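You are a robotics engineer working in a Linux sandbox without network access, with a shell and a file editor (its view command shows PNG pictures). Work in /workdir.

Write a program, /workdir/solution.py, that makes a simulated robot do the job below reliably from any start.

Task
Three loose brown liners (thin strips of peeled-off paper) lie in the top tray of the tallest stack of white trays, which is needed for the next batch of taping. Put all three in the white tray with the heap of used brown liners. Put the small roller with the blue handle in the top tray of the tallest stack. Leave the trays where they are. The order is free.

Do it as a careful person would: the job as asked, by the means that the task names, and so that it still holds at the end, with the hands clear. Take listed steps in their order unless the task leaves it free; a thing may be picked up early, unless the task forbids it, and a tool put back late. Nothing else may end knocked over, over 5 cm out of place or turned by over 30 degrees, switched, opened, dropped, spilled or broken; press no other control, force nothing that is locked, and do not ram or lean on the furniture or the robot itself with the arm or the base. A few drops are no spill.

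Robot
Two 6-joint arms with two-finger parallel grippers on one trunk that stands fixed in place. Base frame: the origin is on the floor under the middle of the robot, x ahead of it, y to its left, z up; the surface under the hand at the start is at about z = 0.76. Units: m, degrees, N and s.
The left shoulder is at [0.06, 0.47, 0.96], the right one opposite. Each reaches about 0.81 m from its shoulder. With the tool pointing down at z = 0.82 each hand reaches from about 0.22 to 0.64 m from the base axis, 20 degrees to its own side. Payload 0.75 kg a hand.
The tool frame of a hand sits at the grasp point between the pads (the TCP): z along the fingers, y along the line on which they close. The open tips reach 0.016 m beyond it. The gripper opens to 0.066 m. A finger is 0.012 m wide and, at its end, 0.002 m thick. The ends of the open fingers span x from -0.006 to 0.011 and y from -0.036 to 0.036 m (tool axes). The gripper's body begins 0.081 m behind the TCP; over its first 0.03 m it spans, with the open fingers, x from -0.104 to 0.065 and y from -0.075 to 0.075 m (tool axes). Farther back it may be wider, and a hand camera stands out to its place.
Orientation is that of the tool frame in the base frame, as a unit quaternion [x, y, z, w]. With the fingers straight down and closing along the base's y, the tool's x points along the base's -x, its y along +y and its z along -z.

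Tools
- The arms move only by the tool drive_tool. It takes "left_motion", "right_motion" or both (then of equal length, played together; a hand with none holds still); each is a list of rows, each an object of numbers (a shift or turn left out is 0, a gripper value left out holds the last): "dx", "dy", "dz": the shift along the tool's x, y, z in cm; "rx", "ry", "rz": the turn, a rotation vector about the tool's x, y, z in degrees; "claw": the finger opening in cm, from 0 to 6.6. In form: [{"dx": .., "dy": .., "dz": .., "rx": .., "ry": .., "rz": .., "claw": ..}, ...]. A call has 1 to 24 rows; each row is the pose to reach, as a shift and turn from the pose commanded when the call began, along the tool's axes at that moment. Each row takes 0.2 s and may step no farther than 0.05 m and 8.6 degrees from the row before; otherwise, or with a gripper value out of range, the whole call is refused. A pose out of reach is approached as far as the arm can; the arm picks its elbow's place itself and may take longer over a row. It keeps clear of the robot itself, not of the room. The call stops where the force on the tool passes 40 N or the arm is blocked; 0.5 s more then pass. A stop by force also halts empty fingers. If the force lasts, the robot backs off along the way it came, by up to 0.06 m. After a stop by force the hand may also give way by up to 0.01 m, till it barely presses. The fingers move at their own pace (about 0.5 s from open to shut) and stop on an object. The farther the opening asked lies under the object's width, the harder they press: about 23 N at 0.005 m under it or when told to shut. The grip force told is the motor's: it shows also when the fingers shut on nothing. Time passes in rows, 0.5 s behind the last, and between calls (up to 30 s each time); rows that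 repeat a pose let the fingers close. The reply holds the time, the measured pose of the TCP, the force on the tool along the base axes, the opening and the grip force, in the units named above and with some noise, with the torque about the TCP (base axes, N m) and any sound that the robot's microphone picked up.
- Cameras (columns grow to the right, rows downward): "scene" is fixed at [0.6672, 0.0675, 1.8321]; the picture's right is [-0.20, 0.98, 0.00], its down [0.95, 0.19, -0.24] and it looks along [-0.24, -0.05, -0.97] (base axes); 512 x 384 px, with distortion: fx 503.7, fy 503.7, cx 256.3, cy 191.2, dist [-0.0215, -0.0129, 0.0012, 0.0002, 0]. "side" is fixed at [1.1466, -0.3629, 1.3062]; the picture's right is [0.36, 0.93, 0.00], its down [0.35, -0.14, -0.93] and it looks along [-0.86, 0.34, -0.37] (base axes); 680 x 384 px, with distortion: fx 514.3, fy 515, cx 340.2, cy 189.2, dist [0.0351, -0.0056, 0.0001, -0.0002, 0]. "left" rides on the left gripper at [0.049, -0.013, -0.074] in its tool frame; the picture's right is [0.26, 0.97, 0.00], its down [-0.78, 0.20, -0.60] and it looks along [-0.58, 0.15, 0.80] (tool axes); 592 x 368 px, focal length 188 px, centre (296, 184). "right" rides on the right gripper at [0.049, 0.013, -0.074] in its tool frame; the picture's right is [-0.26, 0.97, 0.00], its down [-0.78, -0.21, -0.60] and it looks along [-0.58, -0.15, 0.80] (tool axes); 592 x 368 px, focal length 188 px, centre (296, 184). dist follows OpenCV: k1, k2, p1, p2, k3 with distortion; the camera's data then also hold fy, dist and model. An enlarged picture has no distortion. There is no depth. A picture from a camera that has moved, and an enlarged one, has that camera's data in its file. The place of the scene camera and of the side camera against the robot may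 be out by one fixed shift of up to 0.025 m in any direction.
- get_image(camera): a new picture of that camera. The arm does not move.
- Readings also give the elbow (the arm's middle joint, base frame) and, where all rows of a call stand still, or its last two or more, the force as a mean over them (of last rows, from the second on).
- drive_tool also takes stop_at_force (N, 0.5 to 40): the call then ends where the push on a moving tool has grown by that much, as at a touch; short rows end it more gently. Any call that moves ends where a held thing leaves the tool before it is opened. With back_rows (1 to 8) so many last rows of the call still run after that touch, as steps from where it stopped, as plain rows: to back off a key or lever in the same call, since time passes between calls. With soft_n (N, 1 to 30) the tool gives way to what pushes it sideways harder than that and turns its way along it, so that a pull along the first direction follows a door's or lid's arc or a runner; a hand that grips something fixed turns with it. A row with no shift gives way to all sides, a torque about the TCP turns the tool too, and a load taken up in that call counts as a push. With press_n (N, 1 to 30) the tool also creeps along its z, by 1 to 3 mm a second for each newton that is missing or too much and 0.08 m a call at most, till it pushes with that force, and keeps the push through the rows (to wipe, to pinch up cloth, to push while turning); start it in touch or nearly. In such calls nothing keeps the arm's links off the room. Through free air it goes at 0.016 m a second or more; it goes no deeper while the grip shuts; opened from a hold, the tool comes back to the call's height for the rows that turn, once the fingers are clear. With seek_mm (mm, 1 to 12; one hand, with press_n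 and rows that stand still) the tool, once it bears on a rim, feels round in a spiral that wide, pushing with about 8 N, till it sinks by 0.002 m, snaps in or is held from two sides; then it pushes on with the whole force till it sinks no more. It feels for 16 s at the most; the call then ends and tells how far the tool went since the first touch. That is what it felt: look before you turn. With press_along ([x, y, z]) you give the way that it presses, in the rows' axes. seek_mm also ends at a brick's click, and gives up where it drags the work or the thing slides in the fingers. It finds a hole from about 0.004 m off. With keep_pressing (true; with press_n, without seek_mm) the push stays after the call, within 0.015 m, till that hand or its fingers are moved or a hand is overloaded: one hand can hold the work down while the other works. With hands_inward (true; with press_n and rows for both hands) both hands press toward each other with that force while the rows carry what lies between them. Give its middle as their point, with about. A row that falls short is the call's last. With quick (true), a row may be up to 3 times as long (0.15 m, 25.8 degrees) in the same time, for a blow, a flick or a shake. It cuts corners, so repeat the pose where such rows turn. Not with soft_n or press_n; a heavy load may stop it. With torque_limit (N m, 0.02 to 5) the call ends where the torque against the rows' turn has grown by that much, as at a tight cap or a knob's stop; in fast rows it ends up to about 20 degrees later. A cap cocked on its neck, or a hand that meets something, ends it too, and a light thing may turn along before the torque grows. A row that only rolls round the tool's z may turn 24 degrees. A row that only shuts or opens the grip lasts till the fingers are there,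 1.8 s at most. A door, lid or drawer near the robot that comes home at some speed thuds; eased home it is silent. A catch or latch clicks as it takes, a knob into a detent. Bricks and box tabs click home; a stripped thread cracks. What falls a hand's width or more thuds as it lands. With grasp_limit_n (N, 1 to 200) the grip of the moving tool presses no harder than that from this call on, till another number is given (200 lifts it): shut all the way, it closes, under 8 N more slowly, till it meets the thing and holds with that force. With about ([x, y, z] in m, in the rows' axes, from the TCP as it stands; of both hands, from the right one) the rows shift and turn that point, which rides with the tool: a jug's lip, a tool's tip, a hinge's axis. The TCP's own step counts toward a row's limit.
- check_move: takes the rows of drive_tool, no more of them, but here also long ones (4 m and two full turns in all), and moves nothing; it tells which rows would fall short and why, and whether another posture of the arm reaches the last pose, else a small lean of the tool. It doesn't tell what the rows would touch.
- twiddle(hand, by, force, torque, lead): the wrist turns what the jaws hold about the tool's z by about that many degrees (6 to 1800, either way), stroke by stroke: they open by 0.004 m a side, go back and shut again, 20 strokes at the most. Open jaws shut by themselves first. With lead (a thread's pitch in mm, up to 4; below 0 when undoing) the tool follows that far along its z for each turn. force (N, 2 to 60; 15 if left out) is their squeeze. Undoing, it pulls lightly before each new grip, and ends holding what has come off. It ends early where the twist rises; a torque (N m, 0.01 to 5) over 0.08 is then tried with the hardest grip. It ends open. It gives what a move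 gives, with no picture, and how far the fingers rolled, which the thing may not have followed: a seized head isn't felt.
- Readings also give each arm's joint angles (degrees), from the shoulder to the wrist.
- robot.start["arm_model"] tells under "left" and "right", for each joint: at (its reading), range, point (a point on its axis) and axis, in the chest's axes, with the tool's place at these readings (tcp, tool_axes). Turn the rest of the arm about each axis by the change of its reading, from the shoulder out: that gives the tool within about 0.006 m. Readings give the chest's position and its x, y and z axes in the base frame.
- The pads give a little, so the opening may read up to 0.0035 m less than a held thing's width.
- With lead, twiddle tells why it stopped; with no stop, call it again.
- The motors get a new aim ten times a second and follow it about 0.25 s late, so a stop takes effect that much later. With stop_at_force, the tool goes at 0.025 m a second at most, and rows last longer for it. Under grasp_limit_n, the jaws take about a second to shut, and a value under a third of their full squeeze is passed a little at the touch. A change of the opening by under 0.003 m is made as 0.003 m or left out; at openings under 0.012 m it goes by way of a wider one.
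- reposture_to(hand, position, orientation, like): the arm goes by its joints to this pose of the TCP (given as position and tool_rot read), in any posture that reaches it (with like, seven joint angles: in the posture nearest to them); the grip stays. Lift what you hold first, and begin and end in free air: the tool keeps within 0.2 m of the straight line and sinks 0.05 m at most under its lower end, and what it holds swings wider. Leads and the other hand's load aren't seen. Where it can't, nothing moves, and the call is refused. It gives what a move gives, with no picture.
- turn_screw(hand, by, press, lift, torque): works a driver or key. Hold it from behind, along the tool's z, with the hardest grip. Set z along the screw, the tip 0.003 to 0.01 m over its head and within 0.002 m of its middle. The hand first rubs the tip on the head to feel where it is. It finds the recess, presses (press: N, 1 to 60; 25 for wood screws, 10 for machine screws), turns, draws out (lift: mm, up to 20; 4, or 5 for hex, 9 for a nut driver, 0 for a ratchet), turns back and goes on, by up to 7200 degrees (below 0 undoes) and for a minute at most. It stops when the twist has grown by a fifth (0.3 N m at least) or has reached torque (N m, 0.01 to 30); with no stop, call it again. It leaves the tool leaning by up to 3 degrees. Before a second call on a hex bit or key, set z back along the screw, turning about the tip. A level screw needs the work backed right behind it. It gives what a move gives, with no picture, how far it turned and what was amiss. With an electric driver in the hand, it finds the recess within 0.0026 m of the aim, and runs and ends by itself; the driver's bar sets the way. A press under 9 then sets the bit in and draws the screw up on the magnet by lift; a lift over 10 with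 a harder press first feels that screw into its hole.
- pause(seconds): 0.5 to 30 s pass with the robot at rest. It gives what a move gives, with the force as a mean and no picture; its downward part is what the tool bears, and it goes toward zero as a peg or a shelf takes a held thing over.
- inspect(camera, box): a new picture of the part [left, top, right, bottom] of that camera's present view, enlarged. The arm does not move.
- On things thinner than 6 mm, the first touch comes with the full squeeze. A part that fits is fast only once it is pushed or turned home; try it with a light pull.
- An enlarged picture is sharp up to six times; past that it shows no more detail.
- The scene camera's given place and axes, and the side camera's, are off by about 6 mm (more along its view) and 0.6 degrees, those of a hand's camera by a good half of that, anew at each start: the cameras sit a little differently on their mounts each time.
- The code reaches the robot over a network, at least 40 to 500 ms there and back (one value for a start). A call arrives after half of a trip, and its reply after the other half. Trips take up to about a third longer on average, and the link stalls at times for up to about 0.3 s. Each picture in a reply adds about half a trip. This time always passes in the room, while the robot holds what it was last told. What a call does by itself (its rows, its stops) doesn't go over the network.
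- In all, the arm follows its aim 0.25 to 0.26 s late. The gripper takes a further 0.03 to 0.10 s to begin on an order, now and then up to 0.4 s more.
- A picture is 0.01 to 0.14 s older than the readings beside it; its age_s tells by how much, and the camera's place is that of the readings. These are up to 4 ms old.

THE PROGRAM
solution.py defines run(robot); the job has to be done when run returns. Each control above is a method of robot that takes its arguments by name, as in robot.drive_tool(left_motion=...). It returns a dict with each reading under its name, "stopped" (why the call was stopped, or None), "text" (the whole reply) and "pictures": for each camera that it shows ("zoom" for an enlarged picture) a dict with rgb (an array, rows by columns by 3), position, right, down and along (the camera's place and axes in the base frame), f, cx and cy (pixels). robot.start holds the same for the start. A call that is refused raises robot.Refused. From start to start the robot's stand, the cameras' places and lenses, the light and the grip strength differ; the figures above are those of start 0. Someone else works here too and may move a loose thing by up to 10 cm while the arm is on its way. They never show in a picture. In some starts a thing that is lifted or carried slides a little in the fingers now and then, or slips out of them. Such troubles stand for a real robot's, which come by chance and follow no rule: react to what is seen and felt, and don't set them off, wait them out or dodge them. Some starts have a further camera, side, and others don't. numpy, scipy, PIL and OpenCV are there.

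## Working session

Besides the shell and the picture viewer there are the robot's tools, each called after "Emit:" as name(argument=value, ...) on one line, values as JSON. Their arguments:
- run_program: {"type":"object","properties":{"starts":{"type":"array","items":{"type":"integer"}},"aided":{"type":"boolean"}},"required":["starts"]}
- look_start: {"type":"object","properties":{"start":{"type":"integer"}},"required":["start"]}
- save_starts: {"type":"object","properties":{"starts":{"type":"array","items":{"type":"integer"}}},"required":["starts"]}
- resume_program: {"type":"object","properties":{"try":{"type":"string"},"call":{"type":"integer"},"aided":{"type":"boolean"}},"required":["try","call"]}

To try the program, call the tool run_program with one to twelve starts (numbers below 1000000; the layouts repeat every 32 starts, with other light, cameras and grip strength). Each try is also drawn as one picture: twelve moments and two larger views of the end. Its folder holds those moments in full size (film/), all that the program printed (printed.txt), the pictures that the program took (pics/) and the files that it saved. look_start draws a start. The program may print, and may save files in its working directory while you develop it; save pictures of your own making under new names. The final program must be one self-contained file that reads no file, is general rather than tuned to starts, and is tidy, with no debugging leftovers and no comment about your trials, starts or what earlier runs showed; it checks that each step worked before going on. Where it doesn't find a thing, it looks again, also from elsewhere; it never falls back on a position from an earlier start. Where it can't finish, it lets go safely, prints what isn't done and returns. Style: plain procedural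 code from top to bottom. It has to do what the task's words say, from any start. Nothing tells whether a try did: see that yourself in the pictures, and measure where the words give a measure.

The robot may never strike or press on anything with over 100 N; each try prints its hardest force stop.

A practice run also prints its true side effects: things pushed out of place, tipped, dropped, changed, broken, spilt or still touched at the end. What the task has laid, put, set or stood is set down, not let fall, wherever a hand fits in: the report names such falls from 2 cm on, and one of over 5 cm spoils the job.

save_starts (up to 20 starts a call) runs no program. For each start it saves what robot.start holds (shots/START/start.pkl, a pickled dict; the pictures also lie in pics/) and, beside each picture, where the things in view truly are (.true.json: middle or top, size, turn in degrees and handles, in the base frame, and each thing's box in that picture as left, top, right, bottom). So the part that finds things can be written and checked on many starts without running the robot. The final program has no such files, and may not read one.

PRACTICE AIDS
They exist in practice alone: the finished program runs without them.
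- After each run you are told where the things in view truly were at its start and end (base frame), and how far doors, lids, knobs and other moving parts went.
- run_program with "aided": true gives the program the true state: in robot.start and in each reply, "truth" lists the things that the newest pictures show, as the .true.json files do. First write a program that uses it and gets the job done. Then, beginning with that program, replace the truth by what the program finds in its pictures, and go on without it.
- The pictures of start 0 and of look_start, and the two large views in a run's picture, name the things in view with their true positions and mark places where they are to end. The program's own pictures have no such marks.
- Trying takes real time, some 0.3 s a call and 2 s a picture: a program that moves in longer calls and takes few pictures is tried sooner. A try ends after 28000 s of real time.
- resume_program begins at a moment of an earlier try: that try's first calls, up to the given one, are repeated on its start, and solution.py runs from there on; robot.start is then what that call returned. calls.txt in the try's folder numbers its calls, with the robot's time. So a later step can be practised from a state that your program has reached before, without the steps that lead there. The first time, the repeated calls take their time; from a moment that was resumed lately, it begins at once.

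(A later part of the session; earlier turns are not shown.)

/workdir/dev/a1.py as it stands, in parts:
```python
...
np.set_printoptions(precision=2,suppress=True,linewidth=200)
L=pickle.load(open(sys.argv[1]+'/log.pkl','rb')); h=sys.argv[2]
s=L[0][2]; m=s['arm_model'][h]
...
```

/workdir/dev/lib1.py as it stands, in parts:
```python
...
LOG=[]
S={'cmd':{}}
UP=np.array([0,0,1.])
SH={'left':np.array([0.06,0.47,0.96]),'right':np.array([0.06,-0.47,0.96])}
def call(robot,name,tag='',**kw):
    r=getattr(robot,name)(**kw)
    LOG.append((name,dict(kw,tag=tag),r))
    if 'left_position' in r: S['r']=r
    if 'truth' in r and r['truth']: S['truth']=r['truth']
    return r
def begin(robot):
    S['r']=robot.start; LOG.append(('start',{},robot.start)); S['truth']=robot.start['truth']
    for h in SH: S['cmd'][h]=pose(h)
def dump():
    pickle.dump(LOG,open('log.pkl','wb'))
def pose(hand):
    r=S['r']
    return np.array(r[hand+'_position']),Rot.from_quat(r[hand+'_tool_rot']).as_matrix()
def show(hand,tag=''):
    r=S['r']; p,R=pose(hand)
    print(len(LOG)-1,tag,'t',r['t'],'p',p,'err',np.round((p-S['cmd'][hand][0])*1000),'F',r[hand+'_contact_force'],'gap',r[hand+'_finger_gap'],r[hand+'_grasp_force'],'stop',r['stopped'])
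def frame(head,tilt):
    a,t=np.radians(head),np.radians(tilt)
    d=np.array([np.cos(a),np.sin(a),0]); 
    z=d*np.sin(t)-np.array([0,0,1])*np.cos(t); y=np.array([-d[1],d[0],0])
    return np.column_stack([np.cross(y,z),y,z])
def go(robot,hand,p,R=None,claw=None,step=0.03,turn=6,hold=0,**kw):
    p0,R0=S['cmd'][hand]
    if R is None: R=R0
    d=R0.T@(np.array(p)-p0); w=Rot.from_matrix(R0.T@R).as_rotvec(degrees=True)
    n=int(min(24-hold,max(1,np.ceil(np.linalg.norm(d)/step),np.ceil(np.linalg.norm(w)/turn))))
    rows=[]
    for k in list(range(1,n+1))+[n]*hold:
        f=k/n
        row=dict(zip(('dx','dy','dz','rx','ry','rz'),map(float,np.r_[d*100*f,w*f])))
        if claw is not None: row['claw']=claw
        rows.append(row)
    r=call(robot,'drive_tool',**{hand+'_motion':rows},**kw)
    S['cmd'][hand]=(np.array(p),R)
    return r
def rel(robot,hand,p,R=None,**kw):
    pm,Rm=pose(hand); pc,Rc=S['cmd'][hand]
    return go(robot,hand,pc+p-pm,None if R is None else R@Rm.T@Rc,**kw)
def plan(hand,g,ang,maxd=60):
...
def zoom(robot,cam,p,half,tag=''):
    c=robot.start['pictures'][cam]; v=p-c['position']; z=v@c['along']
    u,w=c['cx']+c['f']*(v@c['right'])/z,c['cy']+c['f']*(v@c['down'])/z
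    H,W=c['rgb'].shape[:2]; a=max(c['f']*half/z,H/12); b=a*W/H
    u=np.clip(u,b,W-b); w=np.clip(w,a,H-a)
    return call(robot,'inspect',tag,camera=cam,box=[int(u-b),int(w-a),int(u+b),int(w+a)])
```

View /workdir/runs/004_start9/film.png

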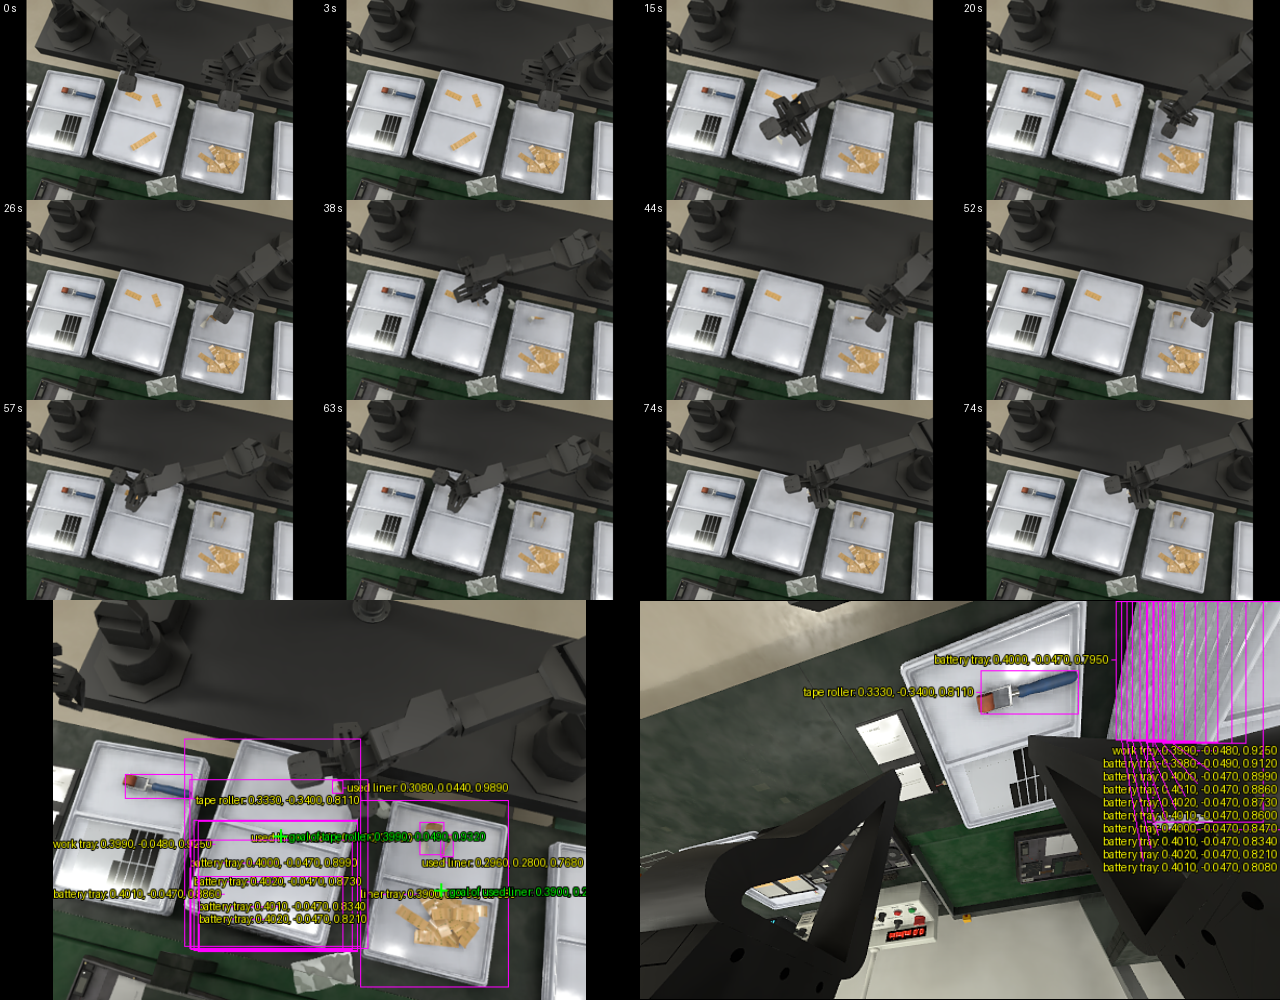

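```bash
cd /workdir; sed -n 13p runs/004_start9/printed.txt | cut -c80-400; cat > dev/lg.py <<'E'
import sys,pickle,cv2,numpy as np
L=pickle.load(open(sys.argv[1]+'/log.pkl','rb'))
cols=int(sys.argv[2]); sc=float(sys.argv[3]); sel=sys.argv[4:]
ims=[]
for i,(n,kw,r) in enumerate(L):
    if str(i) in sel or kw.get('tag') in sel:
        for c,p in r['pictures'].items():
            im=cv2.resize(np.ascontiguousarray(p['rgb'][...,::-1]),None,fx=sc,fy=sc,interpolation=cv2.INTER_AREA); cv2.putText(im,f"{i} {kw.get('tag')}",(3,12),0,0.45,(0,255,255),1); ims.append(im)
h=max(i.shape[0] for i in ims); w=max(i.shape[1] for i in ims)
M=np.zeros(((len(ims)+cols-1)//cols*h,cols*w,3),np.uint8)
for k,i in enumerate(ims): M[k//cols*h:k//cols*h+i.shape[0],k%cols*w:k%cols*w+i.shape[1]]=i
cv2.imwrite('view/a.png',M)
E
python3 dev/lg.py runs/004_start9 3 0.8 lift open up; python3 - <<'E'
import pickle
L=pickle.load(open('/workdir/runs/004_start9/log.pkl','rb'))
for i in [13,14,15,16,17,49,51,52,53,54,55,57]:
    r=L[i][2]; print(i,r['left_position'],r['left_joint angles'],r['left_contact_force'],r['left_torque'],len(L[i][1]['left_motion']),[k for k in r if 'sound' in k or 'heard' in k])
E
```

```text
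13 32.8 stop stopped in row 1 (left hand): the force on the tool passed its limit at 40 N (the readings are from after the stop); the commanded pose is now the measured one
13 [0.3058, 0.2203, 0.994] [45.3, 0.1, 0.0, 102.7, 0.3, 77.9, 23.8] [10.2, -12.5, 1.7] [-0.16, -0.3, -0.07] 10 []
14 [0.3038, 0.2271, 0.8444] [44.8, 11.0, 0.0, 120.6, 0.1, 47.2, 25.2] [2.9, -2.8, 6.4] [0.07, 0.23, -0.01] 6 []
15 [0.3063, 0.2253, 0.8196] [44.8, 15.0, 0.0, 120.9, 0.0, 43.3, 25.0] [-9.4, 9.7, 32.6] [2.21, 2.23, 0.12] 2 []
16 [0.3084, 0.2242, 0.8065] [44.7, 17.1, 0.0, 120.9, 0.0, 41.0, 24.7] [3.1, -3.9, -5.5] [-0.22, -0.24, -0.05] 1 []
17 [0.3067, 0.2257, 0.8064] [44.7, 17.1, 0.0, 120.9, 0.1, 41.6, 24.7] [-0.3, -2.0, -5.0] [-0.15, -0.24, -0.04] 2 []
49 [0.3127, -0.0897, 1.0389] [60.7, 50.1, 0.0, 17.8, 15.5, 92.1, -37.2] [-9.5, 17.9, -5.3] [-0.14, 0.02, -0.02] 3 []
51 [0.3078, 0.0538, 1.0061] [55.1, 15.7, 0.0, 81.2, 10.8, 69.7, -19.3] [0.8, -1.4, 2.5] [0.31, 0.19, -0.09] 15 []
52 [0.3079, 0.0532, 1.0052] [55.0, 15.7, 0.0, 81.3, 11.0, 69.4, -18.9] [4.5, -5.4, 3.8] [0.2, 0.26, -0.07] 11 []
53 [0.3083, 0.0519, 1.0053] [55.1, 15.9, 0.0, 81.0, 11.0, 69.4, -18.7] [5.4, -9.8, 5.2] [0.37, 0.23, -0.09] 12 []
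54 [0.3086, 0.0506, 1.0055] [55.2, 16.0, 0.0, 80.8, 10.9, 69.3, -18.5] [5.9, -8.3, 6.0] [0.39, 0.18, -0.1] 12 []
55 [0.309, 0.0501, 1.0055] [55.2, 16.0, 0.0, 80.8, 10.9, 69.0, -18.6] [5.3, -7.6, 5.9] [0.25, 0.19, -0.05] 2 []
57 [0.3052, 0.0334, 1.0133] [57.5, 19.0, 0.0, 74.5, 8.3, 73.1, -9.8] [11.1, -22.2, 8.0] [0.43, 0.4, 0.0] 10 []
```

View /workdir/view/a.png

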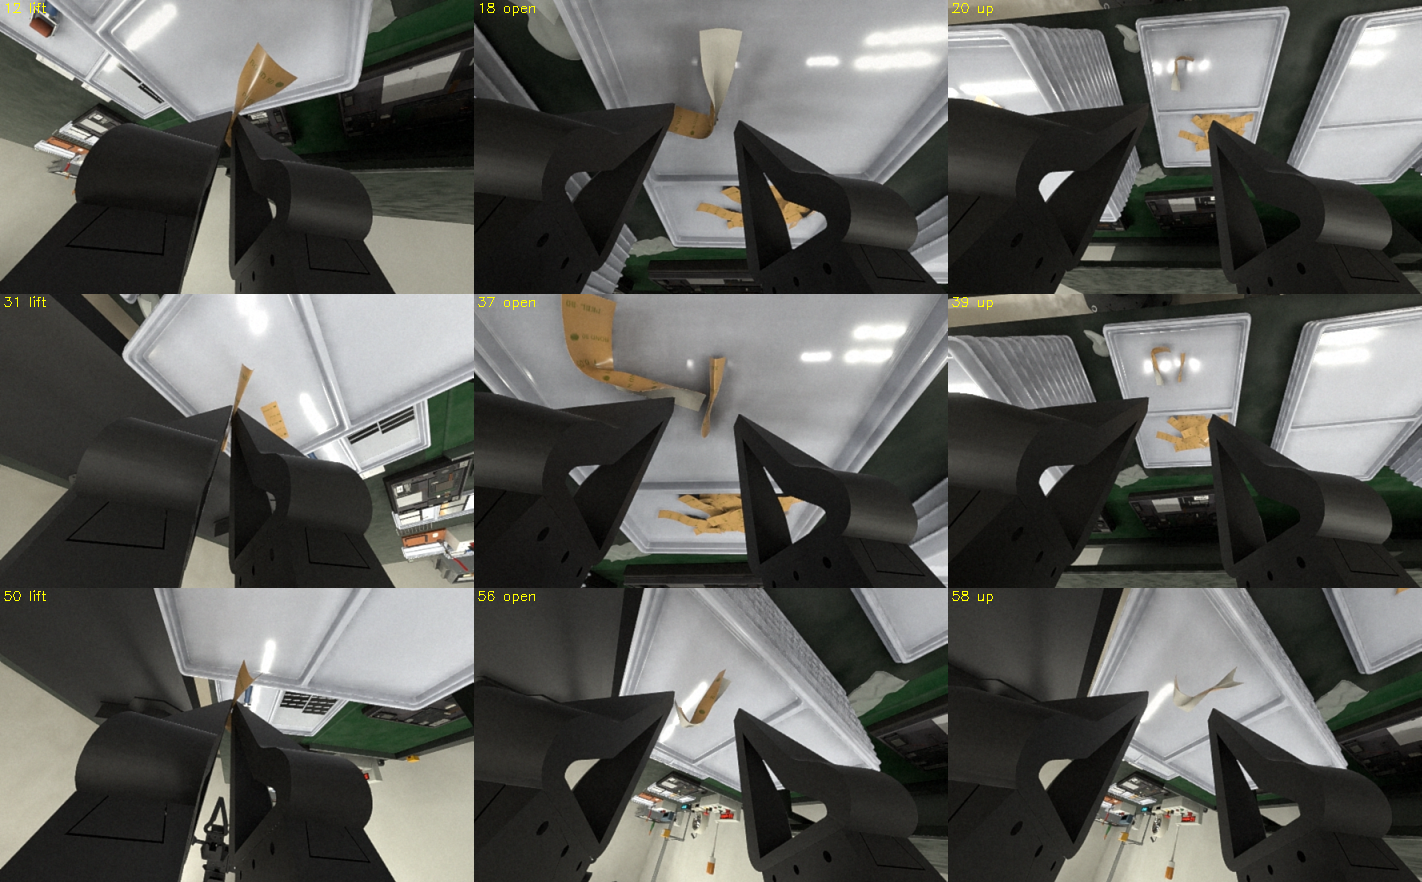

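```bash
cd /workdir; cat shots/9/pics/000_side.json; echo; python3 - <<'E'
s=open('dev/lib1.py').read()
s=s.replace("""    S['cmd'][hand]=(np.array(p),R)
""","""    S['cmd'][hand]=pose(hand) if r['stopped'] else (np.array(p),R)
""")
s=s.replace("""def call(""","""OUT=[]
def say(*a):
    OUT.append(' '.join(str(x) for x in a))
def call(""")
s=s.replace("""def dump():
""","""def dump():
    open('out.txt','w').write('\\n'.join(OUT)+'\\n')
""").replace("print(len(LOG)","say(len(LOG)").replace("'stop',r['stopped'])","(r['stopped'] or '')[:70])")
open('dev/lib1.py','w').write(s)
E
cat > dev/e3.py <<'E'
def run(robot):
    begin(robot)
    try: work(robot)
    finally: dump()
def work(robot):
    go(robot,'right',[0.3,-0.45,1.08],frame(0,0))
    h='left'
    for step in (0.03,0.015):
        go(robot,h,[0.315,-0.095,1.04],frame(-100,24),claw=0); show(h,'out')
        go(robot,h,[0.305,0.32,1.02],frame(-20,0),step=step); show(h,'carry')
        go(robot,h,[0.305,0.225,1.0],frame(-20,0),step=step); show(h)
        go(robot,h,[0.305,0.225,0.84],frame(-20,0),step=step); show(h)
        go(robot,h,[0.305,0.225,0.80],frame(-20,0),step=step); show(h)
        go(robot,h,[0.305,0.225,1.03],frame(-20,0),step=step); show(h)
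    for z in (0.1,0.2,0.3,0.35,0.4):
        r=call(robot,'check_move',left_motion=[{'dx':-z*100}]); say(r['text'][:500],[k for k in r])
E
cat dev/lib1.py dev/e3.py > solution.py
```

```text
{"position": [0.5296, 0.8597, 1.1447], "right": [-0.9652, 0.2615, 0.0], "down": [0.0715, 0.264, -0.9619], "along": [-0.2516, -0.9284, -0.2736], "f": 451.2, "cx": 340.2, "cy": 189.2, "fy": 451.9, "dist": [0.0351, -0.0056, 0.0001, -0.0002, 0], "model": "radial", "age_s": 0.129}
```

Emit:
run_program(starts=[9], aided=true)

```text
start 9: the program ran to its end; ended at 37 s after 18 calls; force stops 0; side effects: none; picture: runs/005_start9/film.png
truly, at the start (base frame, m): used liner middle [0.318, -0.005, 0.92], its own corners [[0.333, 0.019, 0.922], [0.29, -0.011, 0.92], [0.302, -0.029, 0.92], [0.345, 0.001, 0.922]], 100% lying open; liner tray middle [0.39, 0.276, 0.768], turned -90.0 degrees; used liner middle [0.477, -0.012, 0.921], its own corners [[0.433, 0.015, 0.919], [0.504, -0.054, 0.926], [0.52, -0.038, 0.926], [0.449, 0.03, 0.919]], 100% lying open; used liner middle [0.319, -0.095, 0.921], its own corners [[0.314, -0.062, 0.92], [0.302, -0.124, 0.924], [0.324, -0.128, 0.924], [0.336, -0.066, 0.92]], 100% lying open; tape roller middle [0.333, -0.34, 0.811], turned -89.0 degrees; work tray middle [0.4, -0.046, 0.925], turned -91.0 degrees; battery tray middle [0.399, -0.047, 0.912], turned -91.0 degrees; battery tray middle [0.4, -0.046, 0.899], turned -91.0 degrees; battery tray middle [0.401, -0.046, 0.886], turned -91.0 degrees; battery tray middle [0.401, -0.046, 0.873], turned -91.0 degrees; battery tray middle [0.401, -0.046, 0.86], turned -91.0 degrees; battery tray middle [0.4, -0.046, 0.847], turned -91.0 degrees; battery tray middle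 [0.401, -0.046, 0.834], turned -91.0 degrees; battery tray middle [0.402, -0.046, 0.821], turned -91.0 degrees; battery tray middle [0.401, -0.046, 0.808], turned -91.0 degrees; battery tray middle [0.4, -0.046, 0.795], turned -91.0 degrees
truly, at the end (base frame, m): used liner middle [0.318, -0.005, 0.92], its own corners [[0.333, 0.019, 0.922], [0.29, -0.011, 0.92], [0.302, -0.029, 0.92], [0.345, 0.001, 0.922]], 100% lying open; liner tray middle [0.39, 0.276, 0.768], turned -90.0 degrees; used liner middle [0.477, -0.012, 0.921], its own corners [[0.433, 0.015, 0.919], [0.504, -0.054, 0.926], [0.52, -0.038, 0.926], [0.449, 0.03, 0.919]], 100% lying open; used liner middle [0.319, -0.095, 0.921], its own corners [[0.314, -0.062, 0.92], [0.302, -0.124, 0.924], [0.324, -0.128, 0.924], [0.336, -0.066, 0.92]], 100% lying open; tape roller middle [0.333, -0.34, 0.811], turned -89.0 degrees; work tray middle [0.4, -0.046, 0.925], turned -91.0 degrees; roller wheel middle [0.334, -0.405, 0.814], turned to -0.0 degrees (shut 0.0, open 360.0); piece of clear film middle [0.247, 0.131, 0.767], its own corners [[0.23, 0.11, 0.763], [0.262, 0.117, 0.761], [0.264, 0.145, 0.76], [0.25, 0.132, 0.761]], 56% lying open; finished tray middle [0.419, -0.379, 0.807], turned -86.0 degrees; used liner middle [0.411, 0.296, 0.765], its own corners [[0.402, 0.33, 0.767], [0.398, 0.264, 0.766], [0.42, 0.262, 0.765], [0.424, 0.329, 0.766]], 100% lying open; used liner middle [0.427, 0.265, 0.768], its own corners [[0.441, 0.293, 0.773], [0.398, 0.251, 0.769], [0.413, 0.236, 0.766], [0.456, 0.277, 0.769]], 100% lying open; used liner middle [0.438, 0.298, 0.772], its own corners [[0.419, 0.321, 0.771], [0.437, 0.269, 0.777], [0.457, 0.276, 0.776], [0.439, 0.328, 0.77]], 100% lying open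; left margin of the part-used tape sheet middle [0.437, -0.378, 0.802], turned to -0.0 degrees (shut 0.0, open 90.0); battery tray middle [0.419, -0.379, 0.794], turned -86.0 degrees; used liner middle [0.43, 0.326, 0.77], its own corners [[0.411, 0.352, 0.768], [0.428, 0.295, 0.776], [0.449, 0.301, 0.774], [0.432, 0.358, 0.767]], 100% lying open; used liner middle [0.444, 0.287, 0.767], its own corners [[0.473, 0.32, 0.768], [0.403, 0.271, 0.771], [0.415, 0.253, 0.768], [0.486, 0.302, 0.765]], 100% lying open
truly, parts that move: roller wheel turns from 0 (shut) to 360 (open) degrees: -0 at the start, -0 to -0 on the way, -0 at the end; left margin of the part-used tape sheet turns from 0 (shut) to 90 (open) degrees: -0 at the start, -0 to -0 on the way, -0 at the end
```

```bash
cd /workdir; cat runs/005_start9/out.txt
```

```text
2 out t 7.7 p [ 0.316 -0.08   1.044] err [ 1. 15.  4.] F [-0.4, 1.0, 2.3] gap 0.0 26.1 
3 carry t 11.2 p [0.273 0.329 1.03 ] err [-32.   9.  10.] F [11.0, -8.1, 4.3] gap 0.0 25.7 
4  t 12.7 p [0.277 0.243 1.01 ] err [-28.  18.  10.] F [-8.7, 9.5, -4.9] gap 0.0 25.8 
5  t 14.5 p [0.279 0.238 0.858] err [-26.  13.  18.] F [1.9, -2.9, 6.5] gap 0.0 26.0 
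6  t 15.5 p [0.279 0.238 0.817] err [-26.  13.  16.] F [1.7, -3.2, 4.7] gap 0.0 26.0 
7  t 17.7 p [0.278 0.238 1.029] err [-27.  13.  -1.] F [0.4, 0.8, -9.3] gap 0.0 25.1 
8 out t 21.4 p [ 0.314 -0.079  1.044] err [-1. 16.  4.] F [-11.8, 21.1, -9.3] gap 0.0 26.0 
9 carry t 26.8 p [0.274 0.331 1.03 ] err [-31.  11.  10.] F [10.2, -8.1, 4.3] gap 0.0 25.3 
10  t 28.9 p [0.276 0.243 1.01 ] err [-29.  18.  10.] F [-8.4, 9.7, -5.3] gap 0.0 25.8 
11  t 31.7 p [0.278 0.239 0.856] err [-27.  14.  16.] F [2.1, -2.7, 6.6] gap 0.0 26.0 
12  t 32.9 p [0.279 0.239 0.816] err [-26.  14.  16.] F [1.9, -2.6, 6.3] gap 0.0 26.2 
13  t 36.7 p [0.279 0.239 1.031] err [-26.  14.   1.] F [0.0, 0.6, -9.2] gap 0.0 25.8 
every row is in reach ['stopped', 'text', 'every row is in reach', 'truth', 'pictures']
every row is in reach ['stopped', 'text', 'every row is in reach', 'truth', 'pictures']
left hand would fall short: row 1 (row 1: the arm is stretched; short by 0.061 m and 0.0 degrees; no clear posture reaches the last pose from here; it does with the tool turned by [-8.0, -29.0, 0.0] degrees about the base axes) ['stopped', 'text', 'left hand would fall short', 'truth', 'pictures']
left hand would fall short: row 1 (row 1: the arm is stretched; short by 0.111 m and 0.0 degrees; no clear posture reaches the last pose from here) ['stopped', 'text', 'left hand would fall short', 'truth', 'pictures']
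left hand would fall short: row 1 (row 1: the arm is stretched; short by 0.161 m and 0.0 degrees; no clear posture reaches the last pose from here) ['stopped', 'text', 'left hand would fall short', 'truth', 'pictures']
```

```bash
cd /workdir; sed -n 48,52p runs/004_start9/calls.txt; cat > dev/e4.py <<'E'
def run(robot):
    begin(robot)
    try: work(robot)
    finally: dump()
def held():
    p=pose('left')[0]
    L=[t for t in S['truth'] if t['name']=='used liner']
    if L:
        t=min(L,key=lambda t:np.linalg.norm(t['centre']-p)); say('    liner',np.array(t['centre'])-p,t['lies_open'])
def work(robot):
    h='left'
    call(robot,'get_image','a',camera=h); held()
    r=rel(robot,h,np.array([0.305,0.326,1.0]),frame(-20,0)); show(h,'carry'); say(r['text'][:300])
    call(robot,'get_image','a',camera=h); held()
    zoom(robot,'side',pose(h)[0],0.06,'a')
    r=call(robot,'pause',seconds=3); show(h,'pause')
    call(robot,'get_image','a',camera=h); held()
    for i in range(4):
        rel(robot,h,pose(h)[0]+[0,0.02,0],step=0.005); show(h,'slow')
        call(robot,'get_image','b',camera=h); held()
    zoom(robot,'side',pose(h)[0],0.06,'a')
    rel(robot,h,pose(h)[0],claw=4.2); show(h,'open')
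    for i in range(3):
        call(robot,'get_image','a',camera=h); held()
        r=call(robot,'pause',seconds=2)
    zoom(robot,'side',pose(h)[0],0.06,'a')
E
cat dev/lib1.py dev/e4.py > solution.py
```

```text
48 62.9 s drive_tool
49 64.0 s drive_tool
50 64.2 s get_image
51 66.3 s drive_tool
52 67.7 s drive_tool
```

Emit:
resume_program(try="004_start9", call=49, aided=true)

```text
start 9: the program crashed; ended at 67 s after 3 calls; force stops 2, the hardest at 40 N; side effects: liner is still touched; picture: runs/006_start9/film.png
truly, at the start (base frame, m): used liner middle [0.318, -0.005, 0.92], its own corners [[0.333, 0.019, 0.922], [0.29, -0.011, 0.92], [0.302, -0.029, 0.92], [0.345, 0.001, 0.922]], 100% lying open; liner tray middle [0.39, 0.276, 0.768], turned -90.0 degrees; used liner middle [0.477, -0.012, 0.921], its own corners [[0.433, 0.015, 0.919], [0.504, -0.054, 0.926], [0.52, -0.038, 0.926], [0.449, 0.03, 0.919]], 100% lying open; used liner middle [0.319, -0.095, 0.921], its own corners [[0.314, -0.062, 0.92], [0.302, -0.124, 0.924], [0.324, -0.128, 0.924], [0.336, -0.066, 0.92]], 100% lying open; tape roller middle [0.333, -0.34, 0.811], turned -89.0 degrees; work tray middle [0.4, -0.046, 0.925], turned -91.0 degrees; battery tray middle [0.399, -0.047, 0.912], turned -91.0 degrees; battery tray middle [0.4, -0.046, 0.899], turned -91.0 degrees; battery tray middle [0.401, -0.046, 0.886], turned -91.0 degrees; battery tray middle [0.401, -0.046, 0.873], turned -91.0 degrees; battery tray middle [0.401, -0.046, 0.86], turned -91.0 degrees; battery tray middle [0.4, -0.046, 0.847], turned -91.0 degrees; battery tray middle [0.401, -0.046, 0.834], turned -91.0 degrees; battery tray middle [0.402, -0.046, 0.821], turned -91.0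 degrees; battery tray middle [0.401, -0.046, 0.808], turned -91.0 degrees; battery tray middle [0.4, -0.046, 0.795], turned -91.0 degrees
truly, at the end (base frame, m): used liner middle [0.296, 0.28, 0.768], its own corners [[0.271, 0.28, 0.763], [0.322, 0.271, 0.764], [0.322, 0.278, 0.764], [0.271, 0.289, 0.765]], 44% lying open; liner tray middle [0.39, 0.276, 0.768], turned -90.0 degrees; used liner middle [0.285, 0.237, 0.772], its own corners [[0.327, 0.226, 0.763], [0.27, 0.263, 0.766], [0.26, 0.261, 0.786], [0.326, 0.243, 0.776]], 59% lying open; used liner middle [0.306, 0.118, 0.999], its own corners [[0.285, 0.138, 1.002], [0.317, 0.11, 1.012], [0.326, 0.114, 0.992], [0.294, 0.144, 1.001]], 37% lying open; tape roller middle [0.333, -0.34, 0.811], turned -89.0 degrees; work tray middle [0.399, -0.048, 0.925], turned -91.0 degrees; battery tray middle [0.398, -0.049, 0.912], turned -91.0 degrees; battery tray middle [0.4, -0.047, 0.899], turned -91.0 degrees; battery tray middle [0.401, -0.047, 0.886], turned -91.0 degrees; battery tray middle [0.402, -0.047, 0.873], turned -91.0 degrees; battery tray middle [0.401, -0.047, 0.86], turned -91.0 degrees; battery tray middle [0.4, -0.047, 0.847], turned -91.0 degrees; piece of clear film middle [0.247, 0.131, 0.767], its own corners [[0.23, 0.11, 0.763], [0.262, 0.117, 0.761], [0.264, 0.145, 0.76], [0.25, 0.132, 0.761]], 56% lying open; battery tray middle [0.401, -0.047, 0.834], turned -91.0 degrees; roller wheel middle [0.334, -0.405, 0.814], turned to -0.0 degrees (shut 0.0, open 360.0); battery tray middle [0.402, -0.047, 0.821], turned -91.0 degrees
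truly, parts that move: roller wheel turns from 0 (shut) to 360 (open) degrees: -0 at the start, -0 to -0 on the way, -0 at the end; left margin of the part-used tape sheet turns from 0 (shut) to 90 (open) degrees: -0 at the start, -0 to -0 on the way, -0 at the end
Traceback (most recent call last):
  File "solution.py", line 74, in run
    try: work(robot)
         ~~~~^^^^^^^
  File "solution.py", line 86, in work
    zoom(robot,'side',pose(h)[0],0.06,'a')
    ~~~~^^^^^^^^^^^^^^^^^^^^^^^^^^^^^^^^^^
  File "solution.py", line 67, in zoom
    c=robot.start['pictures'][cam]; v=p-c['position']; z=v@c['along']
      ~~~~~~~~~~~~~~~~~~~~~~~^^^^^
KeyError: 'side'
```

```bash
cd /workdir; D=$(ls -d runs/* | tail -1); echo $D; cat $D/out.txt | grep -v "^left_\|^right_"; python3 dev/lg.py $D 3 0.7 a
```

```text
runs/006_start9
    liner [ 0.001 -0.003 -0.008] 0.42
2 carry t 66.8 p [0.309 0.117 1.01 ] err [0. 0. 0.] F [-0.9, 2.6, -1.1] gap 0.0016 30.2 stopped in row 10 (left hand): the force on the tool passed its limit 
t: 66.8
    liner [-0.004  0.001 -0.011] 0.38
```

View /workdir/view/a.png

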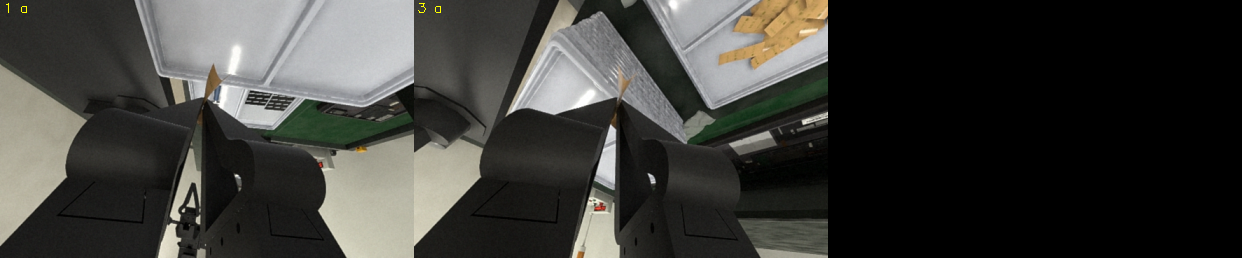

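```bash
cd /workdir; python3 - <<'E'
s=open('dev/lib1.py').read()
s=s.replace("c=robot.start['pictures'][cam]; v=","c=S.get(cam) or robot.start['pictures'].get(cam) or robot.get_image(camera=cam)['pictures'][cam]; S[cam]=c; v=")
open('dev/lib1.py','w').write(s)
E
cat dev/lib1.py dev/e4.py > solution.py
```

```text
(no output)
```

Emit:
resume_program(try="004_start9", call=49, aided=true)

```text
start 9: the program ran to its end; ended at 88 s after 24 calls; force stops 5, the hardest at 40 N; side effects: liner is still touched; picture: runs/007_start9/film.png
truly, at the start (base frame, m): used liner middle [0.318, -0.005, 0.92], its own corners [[0.333, 0.019, 0.922], [0.29, -0.011, 0.92], [0.302, -0.029, 0.92], [0.345, 0.001, 0.922]], 100% lying open; liner tray middle [0.39, 0.276, 0.768], turned -90.0 degrees; used liner middle [0.477, -0.012, 0.921], its own corners [[0.433, 0.015, 0.919], [0.504, -0.054, 0.926], [0.52, -0.038, 0.926], [0.449, 0.03, 0.919]], 100% lying open; used liner middle [0.319, -0.095, 0.921], its own corners [[0.314, -0.062, 0.92], [0.302, -0.124, 0.924], [0.324, -0.128, 0.924], [0.336, -0.066, 0.92]], 100% lying open; tape roller middle [0.333, -0.34, 0.811], turned -89.0 degrees; work tray middle [0.4, -0.046, 0.925], turned -91.0 degrees; battery tray middle [0.399, -0.047, 0.912], turned -91.0 degrees; battery tray middle [0.4, -0.046, 0.899], turned -91.0 degrees; battery tray middle [0.401, -0.046, 0.886], turned -91.0 degrees; battery tray middle [0.401, -0.046, 0.873], turned -91.0 degrees; battery tray middle [0.401, -0.046, 0.86], turned -91.0 degrees; battery tray middle [0.4, -0.046, 0.847], turned -91.0 degrees; battery tray middle [0.401, -0.046, 0.834], turned -91.0 degrees; battery tray middle [0.402, -0.046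, 0.821], turned -91.0 degrees; battery tray middle [0.401, -0.046, 0.808], turned -91.0 degrees; battery tray middle [0.4, -0.046, 0.795], turned -91.0 degrees
truly, at the end (base frame, m): used liner middle [0.296, 0.28, 0.768], its own corners [[0.271, 0.28, 0.763], [0.322, 0.271, 0.764], [0.322, 0.278, 0.764], [0.271, 0.289, 0.765]], 44% lying open; liner tray middle [0.39, 0.276, 0.768], turned -90.0 degrees; used liner middle [0.285, 0.237, 0.772], its own corners [[0.327, 0.226, 0.763], [0.27, 0.263, 0.766], [0.26, 0.261, 0.786], [0.326, 0.243, 0.776]], 59% lying open; used liner middle [0.301, 0.119, 0.99], its own corners [[0.303, 0.131, 0.964], [0.289, 0.105, 0.996], [0.292, 0.124, 1.008], [0.295, 0.138, 0.971]], 42% lying open; tape roller middle [0.333, -0.34, 0.811], turned -89.0 degrees; work tray middle [0.399, -0.048, 0.925], turned -91.0 degrees; battery tray middle [0.398, -0.049, 0.912], turned -91.0 degrees; battery tray middle [0.4, -0.047, 0.899], turned -91.0 degrees; battery tray middle [0.401, -0.047, 0.886], turned -91.0 degrees; battery tray middle [0.402, -0.047, 0.873], turned -91.0 degrees; battery tray middle [0.401, -0.047, 0.86], turned -91.0 degrees; piece of clear film middle [0.247, 0.131, 0.767], its own corners [[0.23, 0.11, 0.763], [0.262, 0.117, 0.761], [0.264, 0.145, 0.76], [0.25, 0.132, 0.761]], 56% lying open; battery tray middle [0.4, -0.047, 0.847], turned -91.0 degrees; battery tray middle [0.401, -0.047, 0.834], turned -91.0 degrees; roller wheel middle [0.334, -0.405, 0.814], turned to -0.0 degrees (shut 0.0, open 360.0); battery tray middle [0.402, -0.047, 0.821], turned -91.0 degrees
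truly, parts that move: roller wheel turns from 0 (shut) to 360 (open) degrees: -0 at the start, -0 to -0 on the way, -0 at the end
```

```bash
cd /workdir; D=$(ls -d runs/* | tail -1); echo $D; cat $D/out.txt | grep -v "^left_\|^right_"; python3 dev/lg.py $D 3 0.7 a
```

```text
runs/007_start9
    liner [ 0.001 -0.003 -0.008] 0.42
2 carry t 66.8 p [0.309 0.117 1.01 ] err [0. 0. 0.] F [-0.9, 2.6, -1.1] gap 0.0016 30.2 stopped in row 10 (left hand): the force on the tool passed its limit 
t: 66.8
    liner [-0.004  0.001 -0.011] 0.38
5 pause t 70.8 p [0.31  0.117 1.009] err [ 0.  0. -0.] F [-1.4, 2.5, -1.3] gap 0.0016 30.0 
    liner [-0.004  0.001 -0.01 ] 0.38
7 slow t 72.3 p [0.309 0.118 1.008] err [0. 0. 0.] F [0.2, 0.8, 0.5] gap 0.0016 29.9 stopped in row 4 (left hand): the force on the tool passed its limit a
    liner [-0.004  0.001 -0.01 ] 0.38
9 slow t 73.9 p [0.309 0.119 1.008] err [0. 0. 0.] F [2.4, -2.3, 2.6] gap 0.0016 30.0 stopped in row 4 (left hand): the force on the tool passed its limit a
    liner [-0.004  0.001 -0.011] 0.38
11 slow t 75.3 p [0.309 0.119 1.007] err [0. 0. 0.] F [3.3, -2.5, 1.7] gap 0.0016 30.1 stopped in row 4 (left hand): the force on the tool passed its limit a
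    liner [-0.004  0.002 -0.01 ] 0.37
13 slow t 76.8 p [0.308 0.12  1.006] err [0. 0. 0.] F [4.1, -3.7, 3.6] gap 0.0016 30.3 stopped in row 4 (left hand): the force on the tool passed its limit a
    liner [-0.004  0.001 -0.01 ] 0.39
16 open t 79.3 p [0.308 0.12  1.006] err [0. 0. 0.] F [0.1, 0.9, -0.3] gap 0.0416 0.1 
    liner [-0.004 -0.001 -0.007] 0.42
    liner [-0.008 -0.    -0.012] 0.54
    liner [-0.009 -0.    -0.015] 0.49
```

View /workdir/view/a.png

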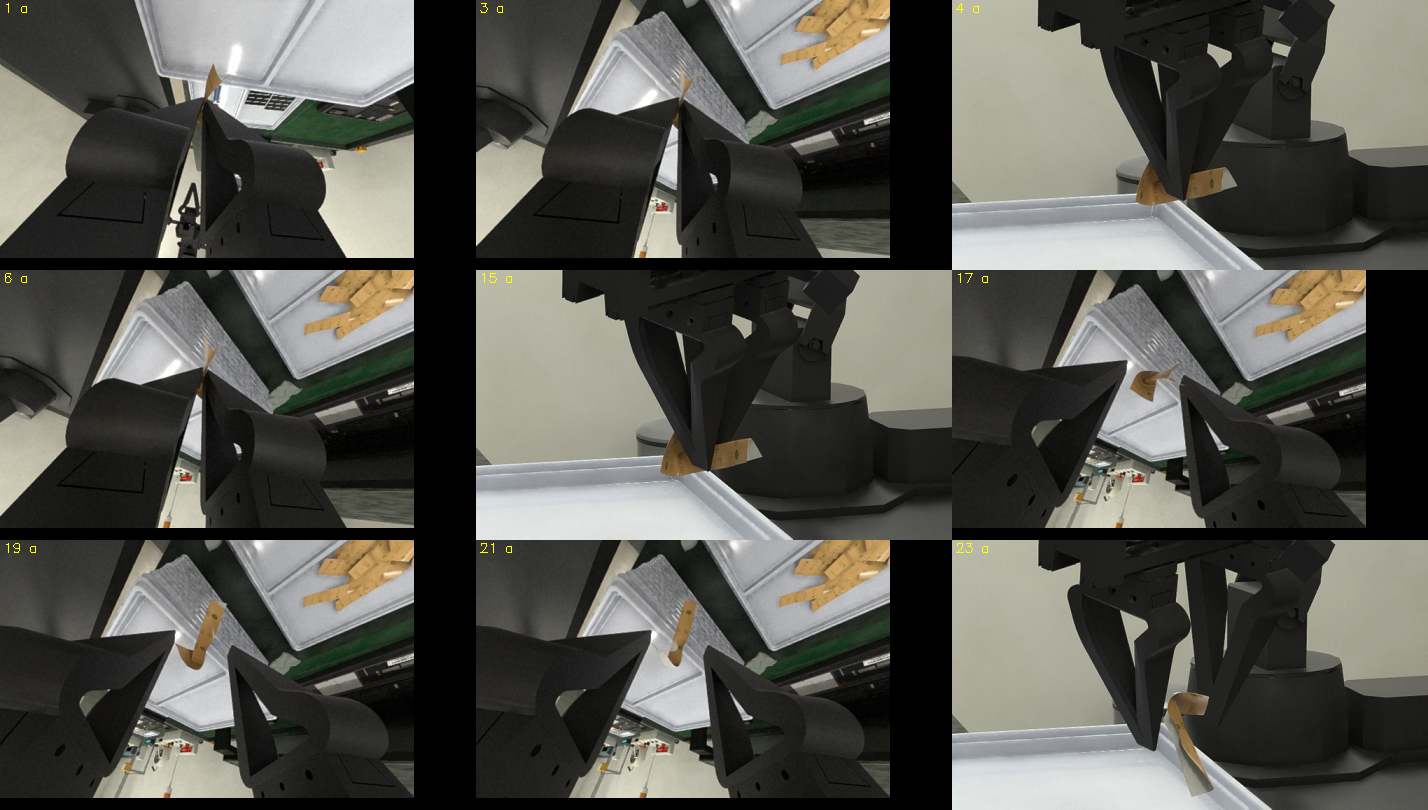

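```bash
cd /workdir
cat > dev/e5.py <<'E'
GAPS={0.2954:(0.6,0.4,0.5),0.2864:(0.4,0.6,0.8),0.3001:(0.8,0.3,0.4),0.3011:(0.3,0.8,0.6)}
def run(robot):
    begin(robot)
    try: work(robot)
    finally: dump()
def press(robot,h,n,claw,force):
    R=pose(h)[1]
    r=call(robot,'drive_tool',**{h+'_motion':[{'claw':claw}]*n},press_n=force,press_along=[float(x) for x in R.T@-UP])
def mv(robot,h,p,R=None,**kw):
    S['cmd'][h]=pose(h)
    return go(robot,h,p,R,**kw)
def held(h='left'):
    p,R=pose(h)
    L=[t for t in S['truth'] if t['name']=='used liner']
    if L:
        t=min(L,key=lambda t:np.linalg.norm(t['centre']-p)); say('    liner',np.round(R.T@(np.array(t['centre'])-p)*1000),t['lies_open'],t['centre'])
def work(robot):
    gaps=GAPS[robot.start['left_position'][0]]
    go(robot,'right',[0.3,-0.45,1.08],frame(0,0))
    h='left'
    heap=[t for t in robot.start['truth'] if t['name']=='liner tray'][0]
    for i in range(3):
        call(robot,'get_image',camera='scene')
        L=[t for t in S['truth'] if t['name']=='used liner' and t['centre'][2]>0.9]
        L.sort(key=lambda t:-t['centre'][0]-t['centre'][1]); t=L[max(0,len(L)-3+i)]
        k=np.array(t['own_corners']); a=(k[0]+k[3])/2; b=(k[1]+k[2])/2
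        ang=np.degrees(np.arctan2(*(b-a)[1::-1]))
        g=(a+b)/2; g[2]=0.919
        pl=plan(h,g,ang); say('plan',g,np.array(pl),'GAP',gaps[i])
        R=frame(pl[1],pl[2]); off=-0.016*R[:,2]-0.003*R[:,0]
        mv(robot,h,g+off+UP*0.065,R,claw=4.2)
        mv(robot,h,g+off+UP*0.045,R)
        mv(robot,h,g+off+UP*0.03,R); show(h)
        call(robot,'get_image','hover',camera=h)
        mv(robot,h,g+off+UP*0.02,R)
        press(robot,h,12,4.2,2); show(h,'press')
        call(robot,'get_image','down',camera=h); held()
        mv(robot,h,*pose(h),claw=gaps[i],hold=1); show(h,'close')
        call(robot,'get_image','close',camera=h); held()
        mv(robot,h,g+off+UP*0.06,R); show(h,'lift')
        call(robot,'get_image','lift',camera=h); held()
        zoom(robot,'side',pose(h)[0],0.06,'z')
        c=np.array(heap['centre'])+[-0.085,0.06*(i-1),0]; c[2]=0.763
        R=frame(-20,0)
        mv(robot,h,np.r_[c[:2],1.0],R); show(h,'carry')
        mv(robot,h,c+UP*0.07,R); show(h)
        call(robot,'get_image','carry',camera=h); held()
        mv(robot,h,c+UP*0.04,R)
        mv(robot,h,c+UP*0.028,R); show(h)
        mv(robot,h,*pose(h),claw=4.2,hold=1); show(h,'open')
        call(robot,'get_image','open',camera=h); held()
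        mv(robot,h,np.r_[c[:2],1.03],R); show(h)
        call(robot,'get_image','up',camera=h)
    call(robot,'get_image',camera='scene')
E
cat dev/lib1.py dev/e5.py > solution.py
```

```text
(no output)
```

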